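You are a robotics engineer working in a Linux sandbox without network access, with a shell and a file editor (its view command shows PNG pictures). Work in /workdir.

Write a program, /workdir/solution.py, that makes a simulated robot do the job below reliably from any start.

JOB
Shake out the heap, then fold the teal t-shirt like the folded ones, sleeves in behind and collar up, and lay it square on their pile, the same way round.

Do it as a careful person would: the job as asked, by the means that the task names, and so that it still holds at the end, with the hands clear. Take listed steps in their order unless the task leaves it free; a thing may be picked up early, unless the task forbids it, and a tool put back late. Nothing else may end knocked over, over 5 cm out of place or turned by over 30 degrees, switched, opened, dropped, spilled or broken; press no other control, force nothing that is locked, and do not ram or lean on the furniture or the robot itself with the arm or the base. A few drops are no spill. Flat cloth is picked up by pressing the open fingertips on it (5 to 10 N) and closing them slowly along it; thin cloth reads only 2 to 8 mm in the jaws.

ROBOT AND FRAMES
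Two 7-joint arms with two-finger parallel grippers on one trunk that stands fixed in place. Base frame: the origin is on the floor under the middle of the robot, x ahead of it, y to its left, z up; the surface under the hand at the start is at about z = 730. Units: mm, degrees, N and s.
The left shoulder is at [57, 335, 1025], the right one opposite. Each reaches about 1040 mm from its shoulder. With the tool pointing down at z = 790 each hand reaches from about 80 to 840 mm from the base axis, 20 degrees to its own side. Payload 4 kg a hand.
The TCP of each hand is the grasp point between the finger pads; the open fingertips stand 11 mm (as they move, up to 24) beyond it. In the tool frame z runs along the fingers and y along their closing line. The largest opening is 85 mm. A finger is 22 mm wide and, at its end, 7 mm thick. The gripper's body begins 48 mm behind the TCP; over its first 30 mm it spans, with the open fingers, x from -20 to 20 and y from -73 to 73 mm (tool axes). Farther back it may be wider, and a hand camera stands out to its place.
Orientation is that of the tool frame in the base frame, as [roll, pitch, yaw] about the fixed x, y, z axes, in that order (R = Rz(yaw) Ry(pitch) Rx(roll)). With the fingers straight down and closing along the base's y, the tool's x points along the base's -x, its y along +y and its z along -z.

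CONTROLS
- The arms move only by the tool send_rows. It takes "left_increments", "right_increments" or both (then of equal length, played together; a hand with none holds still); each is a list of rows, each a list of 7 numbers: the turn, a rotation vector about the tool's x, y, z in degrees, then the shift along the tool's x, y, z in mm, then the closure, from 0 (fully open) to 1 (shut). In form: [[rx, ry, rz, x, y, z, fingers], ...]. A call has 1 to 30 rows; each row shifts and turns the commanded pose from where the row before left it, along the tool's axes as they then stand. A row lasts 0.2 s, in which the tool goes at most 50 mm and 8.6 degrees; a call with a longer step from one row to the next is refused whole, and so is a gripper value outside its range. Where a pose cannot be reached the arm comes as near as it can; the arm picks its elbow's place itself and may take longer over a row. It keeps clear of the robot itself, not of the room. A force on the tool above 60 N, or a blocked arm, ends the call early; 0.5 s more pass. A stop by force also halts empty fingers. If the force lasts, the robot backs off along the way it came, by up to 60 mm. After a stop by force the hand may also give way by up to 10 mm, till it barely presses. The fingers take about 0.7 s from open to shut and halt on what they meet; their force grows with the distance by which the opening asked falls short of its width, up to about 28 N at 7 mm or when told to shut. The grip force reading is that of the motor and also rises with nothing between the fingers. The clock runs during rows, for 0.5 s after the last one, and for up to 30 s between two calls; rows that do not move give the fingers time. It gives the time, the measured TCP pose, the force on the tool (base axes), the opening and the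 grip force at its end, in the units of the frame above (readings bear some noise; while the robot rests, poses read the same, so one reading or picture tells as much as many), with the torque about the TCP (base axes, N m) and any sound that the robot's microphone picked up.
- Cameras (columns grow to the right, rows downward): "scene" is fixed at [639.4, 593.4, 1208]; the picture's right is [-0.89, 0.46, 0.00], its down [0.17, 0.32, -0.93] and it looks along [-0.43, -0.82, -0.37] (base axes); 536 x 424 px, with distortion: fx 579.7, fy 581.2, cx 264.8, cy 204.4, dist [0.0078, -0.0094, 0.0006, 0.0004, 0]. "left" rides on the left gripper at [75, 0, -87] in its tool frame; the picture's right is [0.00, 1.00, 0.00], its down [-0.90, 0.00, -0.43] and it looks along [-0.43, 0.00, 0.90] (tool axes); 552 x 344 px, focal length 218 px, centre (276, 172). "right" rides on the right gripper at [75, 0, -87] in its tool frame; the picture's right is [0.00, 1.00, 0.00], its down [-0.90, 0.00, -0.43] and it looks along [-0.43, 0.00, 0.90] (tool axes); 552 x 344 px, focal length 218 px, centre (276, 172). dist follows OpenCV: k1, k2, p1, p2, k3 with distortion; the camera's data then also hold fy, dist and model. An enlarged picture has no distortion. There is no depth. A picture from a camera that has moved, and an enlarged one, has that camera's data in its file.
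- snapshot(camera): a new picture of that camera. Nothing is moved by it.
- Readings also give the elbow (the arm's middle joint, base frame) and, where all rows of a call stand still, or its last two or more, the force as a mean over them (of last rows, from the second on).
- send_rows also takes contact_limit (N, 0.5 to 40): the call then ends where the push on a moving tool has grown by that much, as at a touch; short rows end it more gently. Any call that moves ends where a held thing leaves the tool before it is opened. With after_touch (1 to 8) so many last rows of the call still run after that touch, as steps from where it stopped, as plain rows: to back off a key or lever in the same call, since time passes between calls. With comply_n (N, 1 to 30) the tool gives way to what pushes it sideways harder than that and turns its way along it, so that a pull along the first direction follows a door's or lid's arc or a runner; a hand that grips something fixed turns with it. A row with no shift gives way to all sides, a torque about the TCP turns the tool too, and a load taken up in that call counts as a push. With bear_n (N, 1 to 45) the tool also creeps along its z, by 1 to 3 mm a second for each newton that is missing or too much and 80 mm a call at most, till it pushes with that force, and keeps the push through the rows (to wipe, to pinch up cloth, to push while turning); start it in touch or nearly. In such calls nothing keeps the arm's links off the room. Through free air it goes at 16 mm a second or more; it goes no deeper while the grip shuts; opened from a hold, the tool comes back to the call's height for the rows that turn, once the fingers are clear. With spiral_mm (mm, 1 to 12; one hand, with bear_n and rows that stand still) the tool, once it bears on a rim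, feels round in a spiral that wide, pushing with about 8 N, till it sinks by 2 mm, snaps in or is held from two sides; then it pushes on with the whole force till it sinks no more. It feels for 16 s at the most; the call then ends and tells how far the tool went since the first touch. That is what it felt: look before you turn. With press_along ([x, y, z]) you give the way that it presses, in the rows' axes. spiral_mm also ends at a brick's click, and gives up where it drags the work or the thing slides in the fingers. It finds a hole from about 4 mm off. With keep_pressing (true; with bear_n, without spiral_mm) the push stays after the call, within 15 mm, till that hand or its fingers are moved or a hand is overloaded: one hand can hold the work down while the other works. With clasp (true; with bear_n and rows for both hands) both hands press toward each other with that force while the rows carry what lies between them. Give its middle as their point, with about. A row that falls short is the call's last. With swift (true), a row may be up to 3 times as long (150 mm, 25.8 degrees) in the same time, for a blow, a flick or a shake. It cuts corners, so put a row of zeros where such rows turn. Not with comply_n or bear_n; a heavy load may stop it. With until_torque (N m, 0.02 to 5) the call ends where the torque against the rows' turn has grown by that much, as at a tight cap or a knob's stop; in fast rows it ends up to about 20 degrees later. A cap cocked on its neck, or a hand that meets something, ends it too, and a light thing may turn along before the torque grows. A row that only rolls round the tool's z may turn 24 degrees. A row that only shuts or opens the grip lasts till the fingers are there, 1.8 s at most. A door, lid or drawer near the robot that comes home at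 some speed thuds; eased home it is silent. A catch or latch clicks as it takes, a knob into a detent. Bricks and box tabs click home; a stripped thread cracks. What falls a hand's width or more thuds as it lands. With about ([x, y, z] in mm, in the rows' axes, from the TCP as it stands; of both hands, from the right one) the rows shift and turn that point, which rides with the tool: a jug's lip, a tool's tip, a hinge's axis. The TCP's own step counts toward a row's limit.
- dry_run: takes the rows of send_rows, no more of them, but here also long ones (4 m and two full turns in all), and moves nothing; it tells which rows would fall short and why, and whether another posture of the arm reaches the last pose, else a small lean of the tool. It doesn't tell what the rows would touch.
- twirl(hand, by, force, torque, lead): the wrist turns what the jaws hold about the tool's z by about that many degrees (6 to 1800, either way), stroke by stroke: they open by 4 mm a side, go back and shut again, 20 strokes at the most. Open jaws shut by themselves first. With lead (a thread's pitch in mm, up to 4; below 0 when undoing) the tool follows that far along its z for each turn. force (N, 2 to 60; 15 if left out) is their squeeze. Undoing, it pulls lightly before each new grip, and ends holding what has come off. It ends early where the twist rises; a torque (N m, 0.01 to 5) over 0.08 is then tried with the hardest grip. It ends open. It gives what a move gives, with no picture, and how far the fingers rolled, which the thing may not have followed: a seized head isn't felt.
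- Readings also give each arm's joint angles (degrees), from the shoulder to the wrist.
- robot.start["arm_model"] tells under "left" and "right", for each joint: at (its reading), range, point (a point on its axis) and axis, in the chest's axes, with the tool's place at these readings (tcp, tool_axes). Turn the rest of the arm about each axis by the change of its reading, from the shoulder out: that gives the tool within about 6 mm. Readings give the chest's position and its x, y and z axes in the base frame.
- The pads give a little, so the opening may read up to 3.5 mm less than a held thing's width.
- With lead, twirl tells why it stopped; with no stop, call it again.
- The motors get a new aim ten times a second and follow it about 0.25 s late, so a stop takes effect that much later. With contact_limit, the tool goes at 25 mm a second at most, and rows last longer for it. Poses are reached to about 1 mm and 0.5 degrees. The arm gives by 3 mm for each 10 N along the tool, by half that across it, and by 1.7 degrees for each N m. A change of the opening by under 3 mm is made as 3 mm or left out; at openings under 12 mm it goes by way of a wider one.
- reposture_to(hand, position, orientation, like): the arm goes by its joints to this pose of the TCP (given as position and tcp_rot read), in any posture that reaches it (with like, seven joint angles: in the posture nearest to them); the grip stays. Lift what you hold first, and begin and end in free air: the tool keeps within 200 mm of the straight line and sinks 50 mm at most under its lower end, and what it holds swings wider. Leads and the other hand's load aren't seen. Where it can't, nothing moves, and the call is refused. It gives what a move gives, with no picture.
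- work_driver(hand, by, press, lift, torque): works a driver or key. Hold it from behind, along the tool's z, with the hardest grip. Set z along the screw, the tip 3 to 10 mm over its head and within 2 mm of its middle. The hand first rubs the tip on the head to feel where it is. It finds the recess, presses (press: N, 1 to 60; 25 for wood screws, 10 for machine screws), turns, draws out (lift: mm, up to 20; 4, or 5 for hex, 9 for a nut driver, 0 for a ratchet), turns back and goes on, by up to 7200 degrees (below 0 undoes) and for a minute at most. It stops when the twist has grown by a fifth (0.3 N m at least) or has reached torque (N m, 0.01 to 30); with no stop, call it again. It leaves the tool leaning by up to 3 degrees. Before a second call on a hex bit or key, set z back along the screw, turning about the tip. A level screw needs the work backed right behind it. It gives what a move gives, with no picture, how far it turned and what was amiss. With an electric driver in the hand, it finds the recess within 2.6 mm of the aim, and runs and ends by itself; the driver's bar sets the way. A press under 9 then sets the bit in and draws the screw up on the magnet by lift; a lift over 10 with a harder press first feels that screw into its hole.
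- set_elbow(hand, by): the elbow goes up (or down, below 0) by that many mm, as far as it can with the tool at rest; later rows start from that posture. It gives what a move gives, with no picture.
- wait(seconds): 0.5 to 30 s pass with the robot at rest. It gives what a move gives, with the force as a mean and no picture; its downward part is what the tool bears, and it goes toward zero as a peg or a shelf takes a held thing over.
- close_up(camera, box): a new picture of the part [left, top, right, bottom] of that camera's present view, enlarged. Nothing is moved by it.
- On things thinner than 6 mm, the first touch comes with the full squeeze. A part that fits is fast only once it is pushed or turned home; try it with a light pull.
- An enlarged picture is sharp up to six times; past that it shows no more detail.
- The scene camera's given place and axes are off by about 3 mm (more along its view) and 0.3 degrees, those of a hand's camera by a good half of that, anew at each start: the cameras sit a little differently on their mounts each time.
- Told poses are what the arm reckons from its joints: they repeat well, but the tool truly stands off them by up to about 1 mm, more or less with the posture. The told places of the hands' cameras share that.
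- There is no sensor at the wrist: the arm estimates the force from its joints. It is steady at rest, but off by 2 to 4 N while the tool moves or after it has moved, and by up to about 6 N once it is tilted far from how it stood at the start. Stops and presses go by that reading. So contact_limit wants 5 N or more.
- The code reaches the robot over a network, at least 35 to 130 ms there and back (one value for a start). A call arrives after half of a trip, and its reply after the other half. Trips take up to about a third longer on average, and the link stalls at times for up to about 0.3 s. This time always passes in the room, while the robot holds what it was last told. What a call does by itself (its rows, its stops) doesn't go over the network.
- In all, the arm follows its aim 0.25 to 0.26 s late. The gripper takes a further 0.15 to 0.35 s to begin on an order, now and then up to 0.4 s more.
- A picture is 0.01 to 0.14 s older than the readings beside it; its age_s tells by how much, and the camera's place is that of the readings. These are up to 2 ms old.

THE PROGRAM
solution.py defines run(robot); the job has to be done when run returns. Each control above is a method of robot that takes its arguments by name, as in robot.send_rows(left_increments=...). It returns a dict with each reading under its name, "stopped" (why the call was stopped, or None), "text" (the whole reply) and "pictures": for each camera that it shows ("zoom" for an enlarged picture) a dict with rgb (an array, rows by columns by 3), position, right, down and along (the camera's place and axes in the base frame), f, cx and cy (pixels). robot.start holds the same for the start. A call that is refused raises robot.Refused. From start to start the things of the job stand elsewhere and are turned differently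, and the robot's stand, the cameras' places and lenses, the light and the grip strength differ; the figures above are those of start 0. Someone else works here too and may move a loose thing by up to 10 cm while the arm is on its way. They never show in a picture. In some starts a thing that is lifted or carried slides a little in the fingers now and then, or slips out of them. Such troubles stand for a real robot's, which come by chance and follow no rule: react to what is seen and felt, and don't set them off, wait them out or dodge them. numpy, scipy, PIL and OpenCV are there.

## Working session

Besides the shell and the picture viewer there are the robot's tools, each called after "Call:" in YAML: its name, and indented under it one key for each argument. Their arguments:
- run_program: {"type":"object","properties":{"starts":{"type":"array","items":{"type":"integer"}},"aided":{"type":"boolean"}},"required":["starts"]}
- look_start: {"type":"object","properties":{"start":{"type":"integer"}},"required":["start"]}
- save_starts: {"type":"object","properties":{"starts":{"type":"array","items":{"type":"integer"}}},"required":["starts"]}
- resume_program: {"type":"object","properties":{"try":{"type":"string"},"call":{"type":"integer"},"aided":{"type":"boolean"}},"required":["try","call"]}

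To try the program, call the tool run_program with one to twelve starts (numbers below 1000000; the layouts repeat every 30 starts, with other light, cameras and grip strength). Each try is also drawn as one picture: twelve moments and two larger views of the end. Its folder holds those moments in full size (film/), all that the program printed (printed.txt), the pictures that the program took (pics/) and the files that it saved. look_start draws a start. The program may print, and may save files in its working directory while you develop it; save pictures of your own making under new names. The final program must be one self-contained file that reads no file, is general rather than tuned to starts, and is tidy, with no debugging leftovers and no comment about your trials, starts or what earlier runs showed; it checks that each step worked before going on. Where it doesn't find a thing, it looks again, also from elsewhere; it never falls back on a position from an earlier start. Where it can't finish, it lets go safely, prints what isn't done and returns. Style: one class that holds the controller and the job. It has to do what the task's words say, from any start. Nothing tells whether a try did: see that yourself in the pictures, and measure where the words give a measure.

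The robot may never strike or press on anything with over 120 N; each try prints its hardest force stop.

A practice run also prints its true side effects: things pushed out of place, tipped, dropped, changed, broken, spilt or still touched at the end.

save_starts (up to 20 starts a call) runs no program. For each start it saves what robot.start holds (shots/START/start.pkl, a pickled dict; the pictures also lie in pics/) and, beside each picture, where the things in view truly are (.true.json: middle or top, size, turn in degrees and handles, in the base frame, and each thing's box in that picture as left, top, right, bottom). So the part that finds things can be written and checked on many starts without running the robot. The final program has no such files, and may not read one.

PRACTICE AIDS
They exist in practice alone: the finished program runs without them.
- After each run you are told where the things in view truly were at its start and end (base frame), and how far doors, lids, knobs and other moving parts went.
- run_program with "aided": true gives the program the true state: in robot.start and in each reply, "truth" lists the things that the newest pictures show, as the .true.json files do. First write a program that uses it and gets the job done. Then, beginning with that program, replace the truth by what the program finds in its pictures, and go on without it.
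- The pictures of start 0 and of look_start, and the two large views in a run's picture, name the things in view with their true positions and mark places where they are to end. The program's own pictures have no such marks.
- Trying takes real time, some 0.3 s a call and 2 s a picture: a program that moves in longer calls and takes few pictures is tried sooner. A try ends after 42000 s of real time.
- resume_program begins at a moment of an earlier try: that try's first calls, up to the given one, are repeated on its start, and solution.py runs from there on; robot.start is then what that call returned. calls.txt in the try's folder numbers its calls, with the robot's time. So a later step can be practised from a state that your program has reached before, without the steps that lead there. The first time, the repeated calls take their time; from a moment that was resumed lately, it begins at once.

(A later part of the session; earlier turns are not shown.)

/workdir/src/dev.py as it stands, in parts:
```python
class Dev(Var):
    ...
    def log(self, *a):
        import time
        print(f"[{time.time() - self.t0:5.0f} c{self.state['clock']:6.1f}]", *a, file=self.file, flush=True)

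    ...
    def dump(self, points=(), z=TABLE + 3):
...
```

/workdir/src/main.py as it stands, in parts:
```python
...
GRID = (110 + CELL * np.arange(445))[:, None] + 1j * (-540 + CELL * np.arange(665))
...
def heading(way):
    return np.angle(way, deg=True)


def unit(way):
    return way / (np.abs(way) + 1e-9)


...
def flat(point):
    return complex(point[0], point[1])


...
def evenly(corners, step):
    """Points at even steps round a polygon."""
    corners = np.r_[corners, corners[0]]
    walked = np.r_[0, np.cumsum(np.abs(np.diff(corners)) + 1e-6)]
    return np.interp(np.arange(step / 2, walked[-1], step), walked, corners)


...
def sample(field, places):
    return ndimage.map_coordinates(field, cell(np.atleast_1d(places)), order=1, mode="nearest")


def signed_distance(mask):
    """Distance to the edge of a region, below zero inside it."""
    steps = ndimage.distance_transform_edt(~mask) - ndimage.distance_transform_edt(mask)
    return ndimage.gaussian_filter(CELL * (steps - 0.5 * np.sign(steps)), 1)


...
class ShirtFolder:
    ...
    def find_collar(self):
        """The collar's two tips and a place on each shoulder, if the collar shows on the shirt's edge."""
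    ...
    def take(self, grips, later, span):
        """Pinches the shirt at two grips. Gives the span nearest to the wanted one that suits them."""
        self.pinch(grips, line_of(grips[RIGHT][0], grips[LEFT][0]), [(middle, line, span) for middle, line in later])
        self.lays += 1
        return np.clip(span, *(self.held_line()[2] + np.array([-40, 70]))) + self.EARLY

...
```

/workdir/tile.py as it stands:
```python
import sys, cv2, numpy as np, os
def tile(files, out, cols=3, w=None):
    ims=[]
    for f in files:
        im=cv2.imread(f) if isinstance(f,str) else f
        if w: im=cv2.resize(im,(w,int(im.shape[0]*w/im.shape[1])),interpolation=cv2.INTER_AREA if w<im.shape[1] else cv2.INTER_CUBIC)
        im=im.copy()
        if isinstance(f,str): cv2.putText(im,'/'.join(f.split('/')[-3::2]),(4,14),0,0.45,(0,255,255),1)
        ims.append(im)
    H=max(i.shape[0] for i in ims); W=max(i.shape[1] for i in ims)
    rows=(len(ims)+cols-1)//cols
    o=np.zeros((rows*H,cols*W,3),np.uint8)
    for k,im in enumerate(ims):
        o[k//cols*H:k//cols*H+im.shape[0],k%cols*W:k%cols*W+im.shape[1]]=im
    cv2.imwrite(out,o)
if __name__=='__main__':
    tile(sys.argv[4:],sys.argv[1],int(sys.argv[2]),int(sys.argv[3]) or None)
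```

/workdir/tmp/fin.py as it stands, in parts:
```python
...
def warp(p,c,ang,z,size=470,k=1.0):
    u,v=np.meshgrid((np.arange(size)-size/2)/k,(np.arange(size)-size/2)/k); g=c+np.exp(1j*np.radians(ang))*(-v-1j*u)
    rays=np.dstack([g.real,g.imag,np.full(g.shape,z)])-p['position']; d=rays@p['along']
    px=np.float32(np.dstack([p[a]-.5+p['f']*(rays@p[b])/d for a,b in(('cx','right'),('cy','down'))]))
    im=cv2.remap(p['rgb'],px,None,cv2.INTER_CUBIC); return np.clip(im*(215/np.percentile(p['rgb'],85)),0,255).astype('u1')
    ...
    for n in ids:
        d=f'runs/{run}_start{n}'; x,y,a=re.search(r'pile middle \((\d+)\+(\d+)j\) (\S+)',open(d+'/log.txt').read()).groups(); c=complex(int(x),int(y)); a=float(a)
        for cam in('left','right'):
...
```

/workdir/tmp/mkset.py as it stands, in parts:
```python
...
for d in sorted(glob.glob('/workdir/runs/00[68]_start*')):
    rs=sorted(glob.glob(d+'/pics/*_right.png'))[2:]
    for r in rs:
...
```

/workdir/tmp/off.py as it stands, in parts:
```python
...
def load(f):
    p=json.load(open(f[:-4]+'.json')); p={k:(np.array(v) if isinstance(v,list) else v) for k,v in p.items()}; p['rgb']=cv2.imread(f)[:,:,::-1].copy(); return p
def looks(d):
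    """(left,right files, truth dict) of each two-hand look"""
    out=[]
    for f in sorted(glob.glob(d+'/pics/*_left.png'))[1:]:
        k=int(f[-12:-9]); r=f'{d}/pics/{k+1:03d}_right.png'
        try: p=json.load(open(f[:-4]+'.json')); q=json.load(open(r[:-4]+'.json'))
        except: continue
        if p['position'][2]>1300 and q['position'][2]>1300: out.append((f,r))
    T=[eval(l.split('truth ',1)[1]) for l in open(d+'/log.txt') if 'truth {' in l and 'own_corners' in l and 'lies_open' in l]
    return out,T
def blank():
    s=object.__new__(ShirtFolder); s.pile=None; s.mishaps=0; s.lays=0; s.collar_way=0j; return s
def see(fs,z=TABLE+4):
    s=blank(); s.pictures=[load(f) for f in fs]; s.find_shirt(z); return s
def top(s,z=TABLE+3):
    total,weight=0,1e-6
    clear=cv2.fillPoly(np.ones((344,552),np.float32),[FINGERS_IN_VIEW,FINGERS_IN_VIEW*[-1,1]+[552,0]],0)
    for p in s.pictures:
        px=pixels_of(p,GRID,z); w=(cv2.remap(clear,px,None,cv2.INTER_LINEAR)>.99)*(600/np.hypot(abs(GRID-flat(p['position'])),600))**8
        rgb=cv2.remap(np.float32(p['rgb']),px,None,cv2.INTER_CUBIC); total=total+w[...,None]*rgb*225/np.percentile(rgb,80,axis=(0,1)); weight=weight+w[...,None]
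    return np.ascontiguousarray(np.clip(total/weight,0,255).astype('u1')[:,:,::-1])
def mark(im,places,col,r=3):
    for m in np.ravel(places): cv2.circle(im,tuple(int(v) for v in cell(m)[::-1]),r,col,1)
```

View /workdir/tmp/a.png

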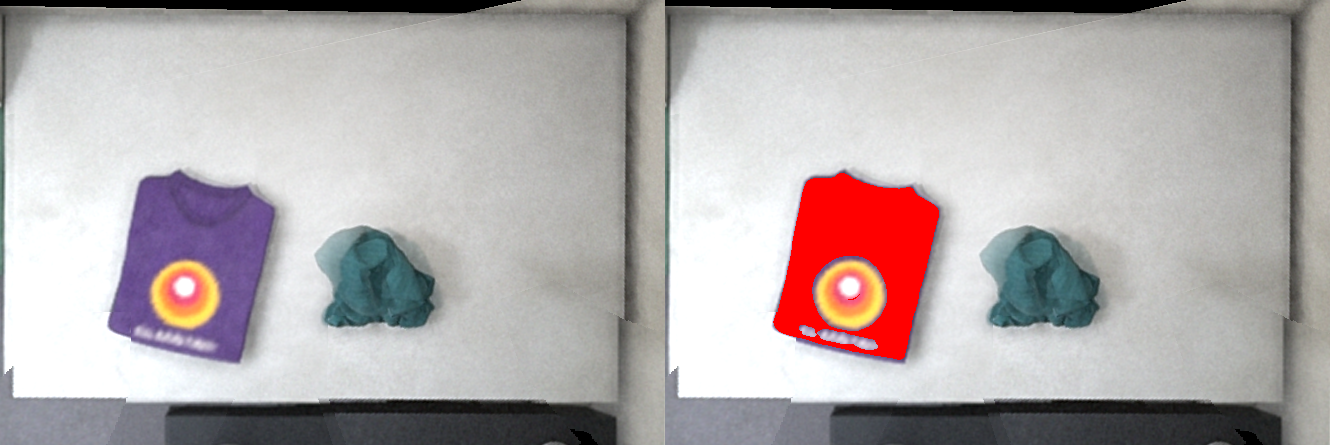

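```bash
cd /workdir; cat > tmp/mk2.py <<'E'
exec(open('/workdir/tmp/off.py').read())
import pickle,os
data=pickle.load(open('tmp/set2.pkl','rb')) if os.path.exists('tmp/set2.pkl') else []; have={x[0] for x in data}
for run in sys.argv[1:]:
  for d in sorted(glob.glob(f'runs/{run}_start*'),key=lambda s:int(s.split('start')[1])):
    L,T=looks(d)
    if len(L)!=len(T): print(d,len(L),len(T)); T=[None]*len(L)
    for k,(fs,t) in enumerate(zip(L,T)):
        name=f'{int(run)}:{d.split("start")[1]}:{k}'
        if k==0 or name in have: continue
        s=see(fs); data.append((name,s.shirt,s.ink,top(s),t,fs))
pickle.dump(data,open('tmp/set2.pkl','wb')); print(len(data))
E
ls runs; python3 tmp/mk2.py 009 010 011 012; cat > tmp/col2.py <<'E'
exec(open('/workdir/tmp/off.py').read())
import pickle
data=pickle.load(open('tmp/set2.pkl','rb')); ims=[]; st=dict(ok=0,miss=0,false=0,hidden=0)
for name,shirt,ink,im,t,fs in data:
    if not t or t['centre'][2]>760: continue
    s=blank(); s.shirt=shirt; s.ink=ink; s.distance=signed_distance(shirt); c=s.find_collar(); neck=flat(t['neck']); vis=sample(s.distance,neck)[0]>-25
    kind='ok' if c and abs(c[0].mean()-neck)<45 else 'false' if c else 'miss' if vis else 'hidden'; st[kind]+=1
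    if kind in sys.argv[1].split(',') or name in sys.argv[1].split(','):
        im=im.copy(); cv2.drawContours(im,cv2.findContours(np.uint8(shirt),cv2.RETR_EXTERNAL,cv2.CHAIN_APPROX_NONE)[0],-1,(0,255,0),1); mark(im,neck,(255,0,255),4)
        if c: mark(im,c,(0,255,255),4)
        im=np.ascontiguousarray(im[::-1,::-1][10:-15,200:-10]); cv2.putText(im,name+' '+kind,(3,20),0,.7,(0,0,255),2); ims.append(im)
print(st); ims and tile(ims,'tmp/a.png',4)
E
python3 tmp/col2.py miss,false
```

```text
002_start1
004_start0
005_start0
005_start1
005_start2
005_start3
006_start0
006_start1
006_start10
006_start12
006_start15
006_start19
006_start2
006_start22
006_start3
006_start5
006_start6
006_start9
007_start3
007_start8
008_start11
008_start13
008_start14
008_start16
008_start17
008_start18
008_start21
008_start23
008_start25
008_start4
008_start7
008_start8
009_start30
009_start31
009_start32
009_start33
009_start34
009_start35
009_start36
009_start37
010_start14
011_start0
011_start1
011_start10
011_start11
011_start2
011_start3
011_start4
011_start5
011_start6
011_start7
011_start8
011_start9
012_start12
012_start13
012_start14
012_start15
012_start16
012_start17
012_start18
012_start19
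012_start20
012_start21
012_start22
012_start23
runs/009_start30 1 0
runs/009_start31 1 0
runs/009_start32 1 0
runs/009_start33 1 0
runs/009_start34 1 0
runs/009_start35 1 0
runs/009_start36 1 0
runs/009_start37 1 0
142
{'ok': 84, 'miss': 13, 'false': 3, 'hidden': 27}
```

View /workdir/tmp/a.png

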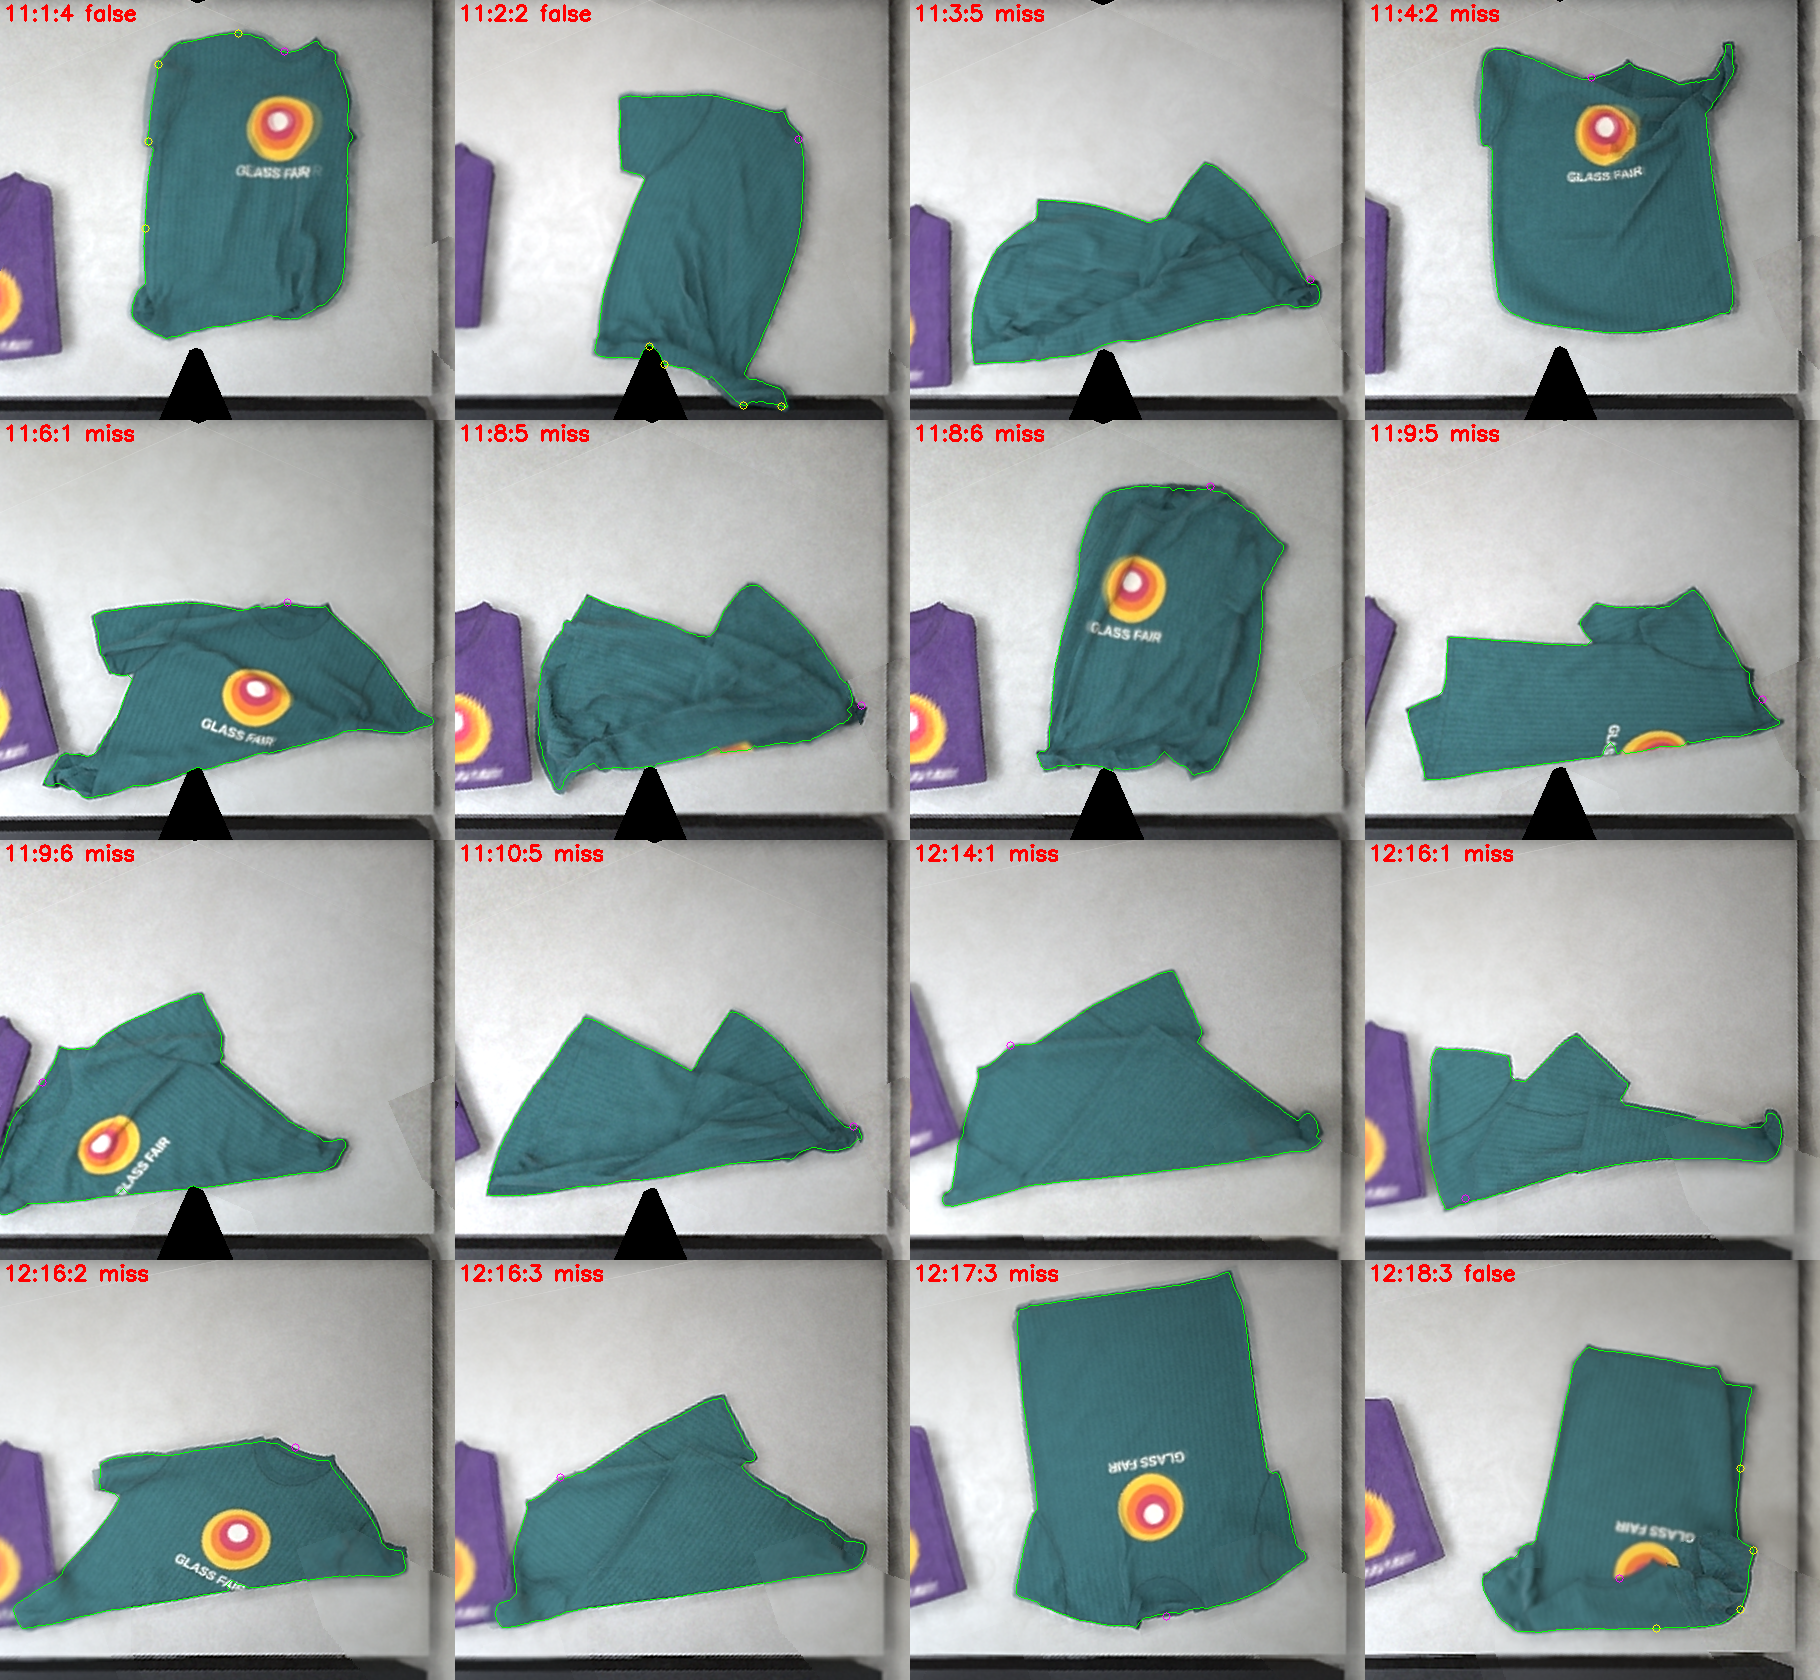

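```bash
cd /workdir; cat > tmp/col3.py <<'E'
exec(open('/workdir/tmp/off.py').read())
import pickle
def top_edge(s):
    pixels = max(cv2.findContours(np.uint8(s.shirt), cv2.RETR_EXTERNAL, cv2.CHAIN_APPROX_NONE)[0], key=len)[:, 0]
    rim = evenly(ndimage.gaussian_filter1d(GRID[pixels[:, 1], pixels[:, 0]], 1, mode="wrap"), 2)
    bend = heading((np.roll(rim, -22) - rim) / (rim - np.roll(rim, 22)))
    tips = np.flatnonzero((bend == ndimage.maximum_filter1d(bend, 31, mode="wrap")) & (bend > 62))
    out=[]
    for first,last in zip(tips,np.r_[tips[1:],tips[:1]+len(rim)]):
        walk=rim.take(range(first,last+1),mode='wrap'); chord=walk[-1]-walk[0]; h=-((walk-walk[0])/unit(chord)).imag
        out.append((2*(last-first),abs(chord),h.max(),h[len(h)//2],h.min(),walk))
    return out
data=pickle.load(open('tmp/set2.pkl','rb')); ims=[]
for name,shirt,ink,im,t,fs in data:
    if not t or t['centre'][2]>760: continue
    s=blank(); s.shirt=shirt; s.ink=ink; s.distance=signed_distance(shirt); c=s.find_collar(); neck=flat(t['neck'])
    for L,ch,hm,hmid,hmin,walk in top_edge(s):
        if 560<L<900 and hmid>45:
            e=abs(walk[len(walk)//2]-neck)
            if not(c and e<70): print(name,'collar' if c else '      ',L,round(ch),round(hm),round(hmid),round(hmin),'err',round(e))
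            else: ims.append((L,ch,hm,hmid,hmin,e))
print(len(ims)); print(np.round(np.percentile(ims,[0,10,50,90,100],axis=0)))
E
python3 tmp/col3.py
```

```text
11:0:1 collar 828 725 79 58 0 err 379
11:0:2        898 610 284 282 -19 err 464
11:0:2        782 582 154 104 0 err 112
11:0:4 collar 562 513 76 68 0 err 127
11:1:2        690 601 100 90 0 err 72
11:1:2        798 652 168 136 -40 err 387
11:1:5 collar 662 551 143 114 0 err 341
11:2:5        744 640 110 101 0 err 104
11:3:1 collar 638 569 113 112 0 err 80
11:3:2        590 523 86 54 0 err 100
11:4:1 collar 668 607 102 102 0 err 77
11:4:4 collar 564 518 79 69 0 err 133
11:4:4 collar 780 572 216 210 -33 err 634
11:4:5        570 485 93 84 -22 err 563
11:5:1 collar 758 437 172 119 -7 err 502
11:6:1        790 708 154 136 0 err 4
11:6:4 collar 888 633 258 249 -20 err 673
11:8:1 collar 610 555 97 93 0 err 87
11:8:6        866 650 237 224 0 err 527
11:9:1 collar 638 545 129 129 0 err 79
11:9:2        610 522 108 80 0 err 118
11:11:3 collar 564 521 77 71 0 err 121
11:11:4 collar 858 641 235 161 0 err 458
12:13:2        864 616 253 250 -27 err 550
12:13:4 collar 794 574 207 204 -36 err 647
12:14:1        728 651 139 125 0 err 5
12:15:2        744 675 86 78 0 err 60
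12:16:2        746 642 152 150 0 err 26
12:16:3        700 627 120 100 0 err 13
12:17:3        630 581 95 76 0 err 7
12:17:4        574 448 121 111 0 err 155
12:17:7        678 622 76 68 0 err 95
12:18:3 collar 896 659 255 209 -1 err 389
12:19:1        796 754 59 49 0 err 86
12:19:5 collar 818 562 216 214 -36 err 651
12:20:2        792 635 157 136 0 err 29
23
[[648. 544.  81.  72. -51.   6.]
 [701. 600. 117.  99.  -5.   8.]
 [760. 656. 146. 127.   0.  17.]
 [819. 696. 185. 168.   0.  54.]
 [840. 702. 215. 201.   0.  68.]]/workdir/tmp/col3.py:10: RuntimeWarning: divide by zero encountered in divide
  walk=rim.take(range(first,last+1),mode='wrap'); chord=walk[-1]-walk[0]; h=-((walk-walk[0])/unit(chord)).imag
/workdir/tmp/col3.py:10: RuntimeWarning: invalid value encountered in divide
  walk=rim.take(range(first,last+1),mode='wrap'); chord=walk[-1]-walk[0]; h=-((walk-walk[0])/unit(chord)).imag
```

```bash
cd /workdir; cat > tmp/fin3.py <<'E'
import sys; sys.path.insert(0,'/workdir/tmp'); sys.path.insert(0,'/workdir')
from fin import *
run,ids=sys.argv[1],eval(sys.argv[2]); ims=[]
for n in ids:
    d=f'runs/{run}_start{n}'; L=open(d+'/log.txt').read(); x,y,a=re.search(r'pile middle \((\d+)\+(\d+)j\) (\S+)',L).groups(); c=complex(int(x),int(y)); a=float(a); k=L.count('pile: x')
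    lf=sorted(glob.glob(d+f'/pics/*_left.png')); rf=sorted(glob.glob(d+f'/pics/*_right.png'))
    for f in (lf[1],lf[-k],rf[-1]):
        im=warp(load(f),c,a,778 if f!=lf[1] else 766,size=460); im=np.clip(255*(im/255.)**.75,0,255).astype('u1')
        cv2.rectangle(im,(230-143,230-186),(230+143,230+186),(0,0,255),1); cv2.putText(im,f'{n} {f[-13:-4]}',(3,14),0,.5,(0,0,255),1); ims.append(im)
    t=re.findall(r"truth (\{.*'lies_open.*\})",L)[-1]; t=eval(t); loc=lambda p:np.round((complex(*p[:2])-c)*np.exp(-1j*np.radians(a)))
    print(n,'centre',loc(t['centre']),'corners',[loc(p) for p in t['corners']],'own',[loc(p) for p in t['own_corners']],'neck',loc(t['neck']),t['top_z'],'pile',c,a)
tile(ims,'tmp/a.png',3)
E
python3 tmp/fin3.py 012 "[12,14,16,23]" | sed 's/np.complex128//g'; python3 - <<'E'
import json,glob
for n in (12,14,16,23):
    for f in glob.glob(f'/workdir/shots/{n}/pics/*left*.true.json')[:1]:
        for t in json.load(open(f)):
            if 'purple' in str(t): print(n,t)
E
```

```text
12 centre (-9-28j) corners [(-168-134j), (123-184j), (152+126j), (-161+132j)] own [(127+2j), (141-151j), (46+53j), (35-58j)] neck (176-18j) 816.0 pile (476+463j) -3.5
14 centre (-0-19j) corners [(-153+120j), (-174-117j), (151-168j), (170+105j)] own [(137-18j), (141-87j), (81-12j), (44-94j)] neck (175-16j) 810.0 pile (501+475j) 19.8
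16 centre (6-15j) corners [(-149+117j), (-147-132j), (147-143j), (170+125j)] own [(155-16j), (119-118j), (72+38j), (68-85j)] neck (183-8j) 807.0 pile (423+425j) 7.7
23 centre (-2-17j) corners [(-156-130j), (150-152j), (161+127j), (-153+116j)] own [(141-13j), (136-131j), (70-26j), (53-87j)] neck (175+9j) 809.0 pile (455+450j) -11.5
```

View /workdir/tmp/a.png

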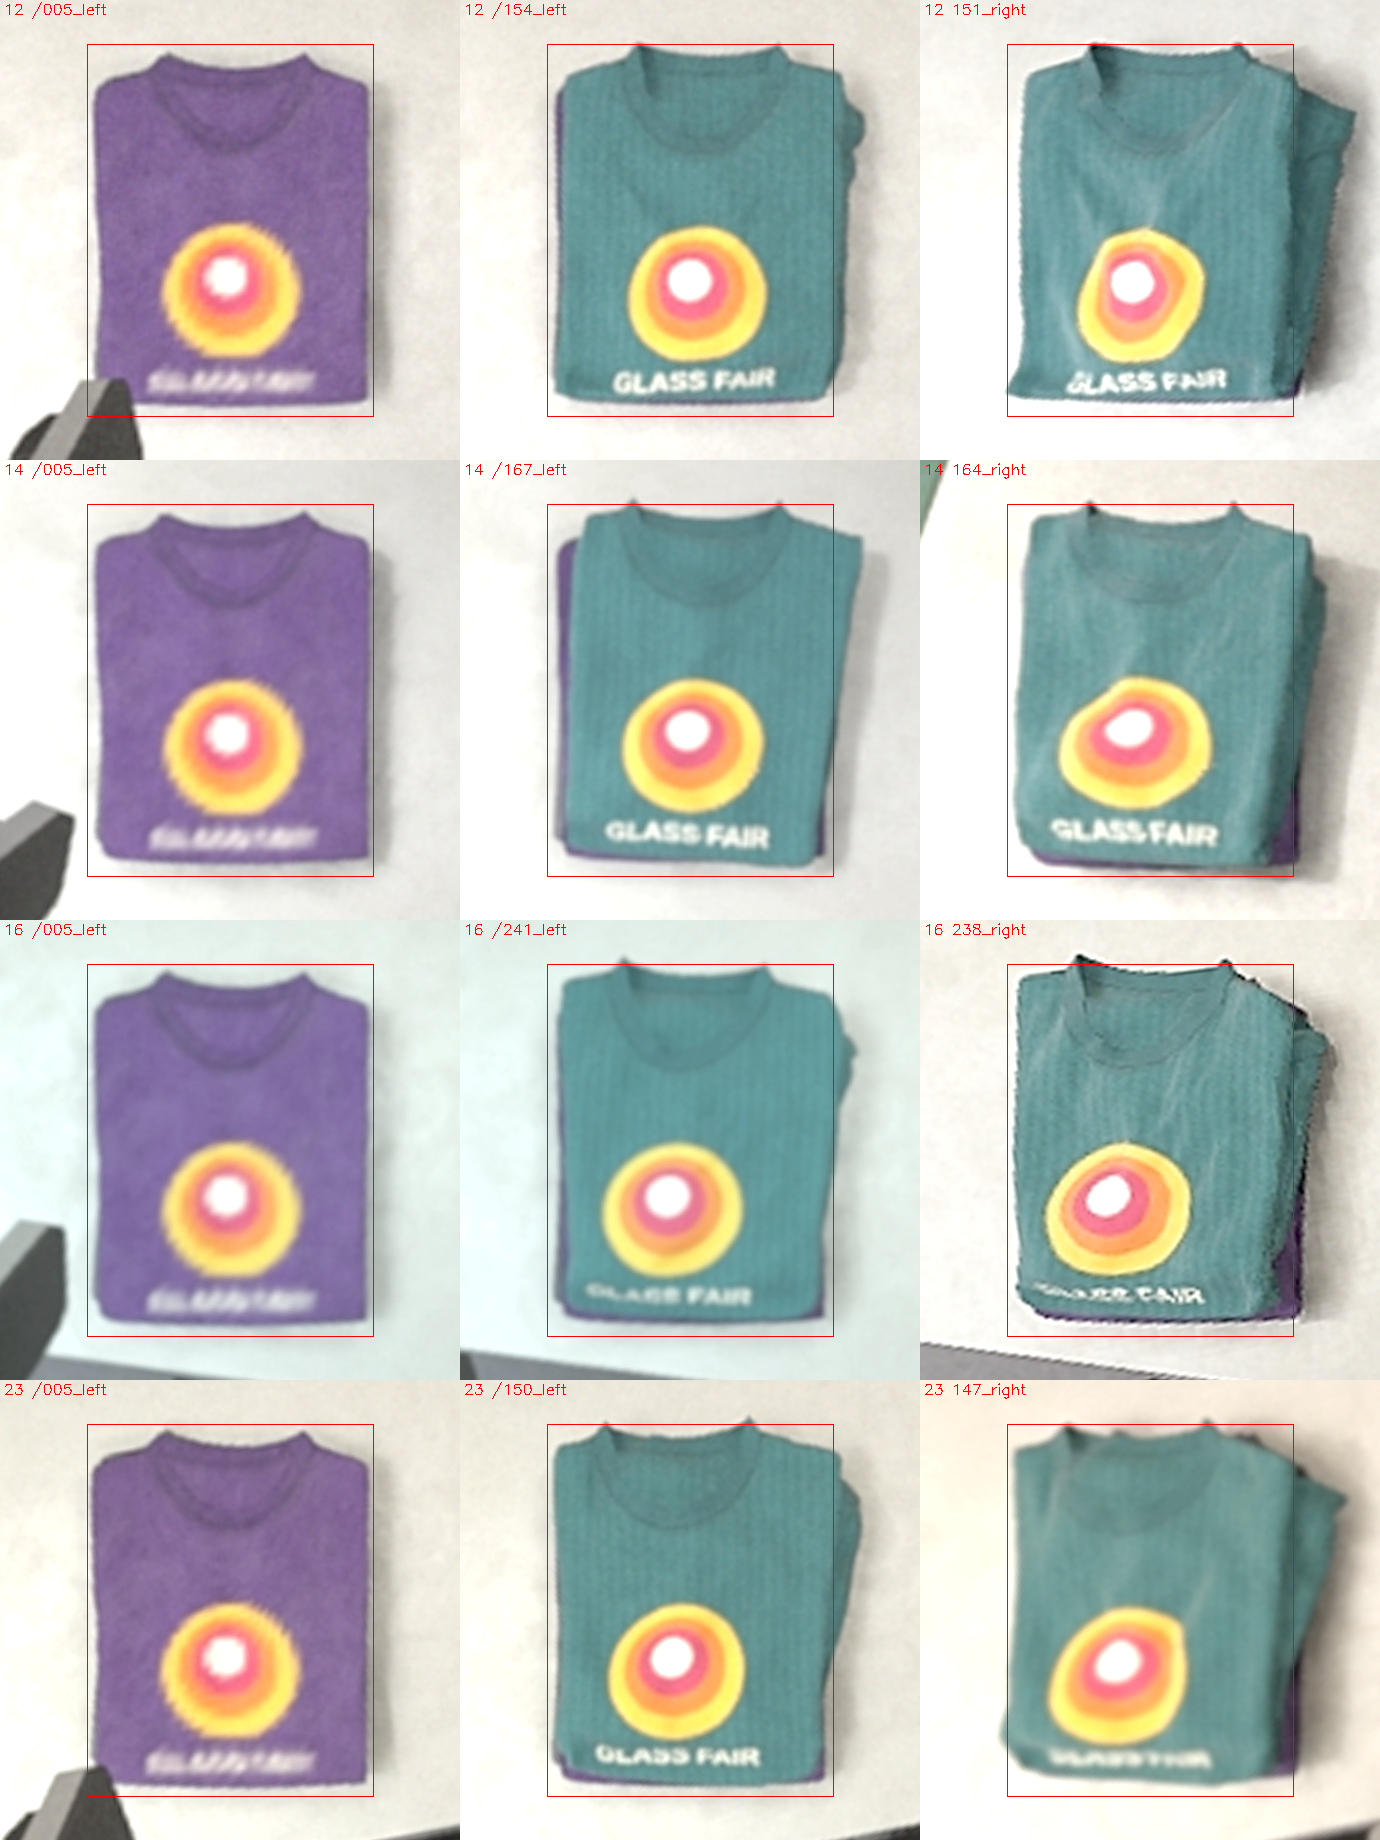

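```bash
cd /workdir/sim; cat op.py; grep -n "def \|mu" robot.py | head -60; cat piles.json | cut -c1-900; ls
```

```text
from three import *
def score(r):
    c=r.c; a=np.radians(r.pile[2]); U=np.array([[np.cos(a),np.sin(a)],[-np.sin(a),np.cos(a)]]); L=(c.x[:,:2]-r.pile[:2])@U.T
    out=[]
    for T in (c.T,c.T[(c.uv[c.T][...,1]>-90).all(1)]):
        m=np.zeros((900,900),'u1')
        for t in T: cv2.fillConvexPoly(m,(L[t]+450).astype('i4'),1)
        e=np.array([np.r_[np.where(m[:,k])[0],450][[0,-2 if m[:,k].any() else 0]]-450 for k in np.linspace(-158,115,12).astype(int)+450])
        out.append(np.r_[e[:,0]+132,e[:,1]-132]); lo=np.array([np.r_[np.where(m[k])[0],450][0]-450 for k in np.linspace(-110,110,8).astype(int)+450])
    e=np.r_[out[0],out[1],lo+181,[L[:,0].max()-176]*3]
    return np.sqrt(np.mean(e**2.))+0.3*np.abs(e).max()+0.25*np.abs(out[0]-out[1]).max()+0.3*max(c.x[:,2].max()-818,0)+3*len(r.warn)
def run(n,par={},cloth={},layers=None,ims=None):
    for k,v in {**BASE,**par}.items(): setattr(G['Var'],k,v)
    name=f"/workdir/sim/heaps/strip{n%2+10}_{cloth.get('bend',9)}_{par.get('KEY','')}.pkl"; res=[99]
    def prep(r,s):
        if not os.path.exists(name):
            r.lay_flat(np.array([630,-140])+r.rs.uniform(-10,10,2),-12+r.rs.uniform(-3,3),True); s.collar_way=1+0j; step=s.shake_out
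            for k in range(2):
                s.look(); s.find_pile(); step=step(); s.send(); r.wait(1)
            print('   made',step==s.lay_on_pile,r.profile(r.where([0,-40])[:2],-90)); pickle.dump(r.c.x,open(name,'wb'))
        r.c.set(pickle.load(open(name,'rb'))); r.quiet=0; r.wait(.3); s.collar_way=-1j; r.on=1; r.warn.clear()
        s.look(); s.find_pile(); r.layers=layers
        try: s.lay_on_pile()
        except (RuntimeError,Refused) as e: print('  X',e); return
        s.send(); res[0]=score(r)
        if ims is not None:
            ims.append(shot(r,r.pile,f'{n} {list(par.values())} {list(cloth.values())} {layers}',520)); print(f' {res[0]:.1f}',n,r.profile(),list(par.values()),list(cloth.values()),layers)
            for w in r.warn[:2]: print('    ',w[:150])
    episode(n,prep=prep,heap=False,cloth=cloth); return res[0]
if __name__=='__main__':
    ims=[]
    for a in eval(sys.argv[1]): run(*a,ims=ims)
    tile(ims,sys.argv[2],int(os.environ.get('COLS',6)),310)
11:def box(p,R,x,y,z): return np.array([[a,b,c] for a in x for b in y for c in z])@R.T+p
12:def limb(a,b,r):
15:def segdist(a,b,c,d):
17:def emblem(im,u,v):
22:    def __init__(s,n,layers=None,cloth=None,slip=0.,shove=False,heap=True,out=None):
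39:    def make_heap(s):
51:    def lay_flat(s,centre,angle,face_up):
54:    def where(s,uv):
57:    def hits(s,p):
61:    def ground(s,p):
64:    def tips(s,h,p,R): return [p+R@[0,k*(s.w[h]/2+3.5),ext(s.w[h])] for k in(-1,1)]
65:    def depth(s,h,p,R):
69:    def repin(s): s.c.pin(np.concatenate([g['idx'] for g in s.hold.values() if g]+[np.zeros(0,int)]))
70:    def grab(s,h):
86:    def targets(s):
91:            a=np.abs(L[:,1]); y=np.sign(L[:,1])*(np.minimum(a,half)*k+np.maximum(a-half,0)); up=np.maximum(half-a,0)*np.sqrt(1-k*k)*.85
92:            hgt=L[:,2]-g['base']; L[:,1]=y+np.sign(L[:,1])*t*np.minimum(hgt,20)*.35; L[:,2]+=up-t*np.maximum(hgt-14,0)*.4
95:    def tick(s,goal):
117:    def note(s,m):
120:    def force(s,h):
122:    def reply(s,stopped=None):
129:    def check(s,seen):
131:        def say(key,m):
145:    def send_rows(s,left_increments=None,right_increments=None,swift=False,bear_n=None,contact_limit=None,**other):
191:    def wait(s,seconds):
194:    def reposture_to(s,hand,position,orientation,like):
205:    def set_elbow(s,hand,by):
212:    def scene(s,skip=None):
214:        def add(v,k): V.append(v); col.append(k)
224:    def render(s,cam,w,h,skip=None):
227:        def plane(z):
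228:            t=(z-cam['position'][2])/np.minimum(ray[...,2],-1e-3); return f4(cam['position'][0]+t*ray[...,0]),f4(cam['position'][1]+t*ray[...,1]),t
240:        d=f4(np.minimum(np.where(m,1/(Z+1e-9),far),3000)); im*=(1-np.clip((d-cv2.GaussianBlur(d,(0,0),w/250))/14,0,.4))[...,None]
242:    def camera(s,h):
244:    def shoot(s,h,cam,over):
248:    def scenepic(s):
250:    def snapshot(s,camera): return s.scenepic() if camera=='scene' else dict(pictures={camera:s.shoot(camera,s.camera(camera),2)})
251:    def close_up(s,camera,box):
254:    def view(s,pos,at,f,w,h):
257:    def frame(s):
259:    def judge(s):
270:    def profile(s,c0=None,ang=None):
277:    def save_film(s,name,first=0,last=None,cols=8,step=1):
{"0": [466.0, 400.0, 4.0], "1": [446.0, 415.0, 4.0], "2": [512.0, 457.0, -5.0], "3": [389.0, 443.0, 1.0], "4": [419.0, 481.0, -1.0], "5": [476.0, 394.0, -18.0], "6": [457.0, 441.0, 14.0], "7": [463.0, 459.0, -13.0], "8": [425.0, 383.0, 5.0], "10": [474.0, 523.0, 22.0], "11": [459.0, 427.0, 1.0], "12": [477.0, 464.0, -3.0], "13": [432.0, 460.0, 7.0], "14": [507.0, 475.0, 20.0], "15": [494.0, 388.0, 2.0], "16": [430.0, 422.0, 8.0], "17": [458.0, 455.0, 15.0], "18": [506.0, 417.0, 20.0], "19": [406.0, 495.0, 4.0], "20": [516.0, 516.0, 20.0], "21": [462.0, 501.0, -6.0], "22": [475.0, 404.0, -12.0], "23": [457.0, 446.0, -11.0], "24": [469.0, 419.0, -14.0], "25": [513.0, 521.0, -8.0], "26": [474.0, 443.0, -15.0], "27": [491.0, 498.0, -1.0], "28": [464.0, 526.0, 10.0], "29": [474.0, 487.0, 17.0]}
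cloth.py
es.py
f4.py
f5.py
film3.py
fl.py
free.py
go.py
heaps
jit.py
one.py
op.py
par.sh
piles.json
robot.py
sh.py
st.py
t1.py
t2.py
three.py
two.py
uu.py
x1.py
x2.py
```

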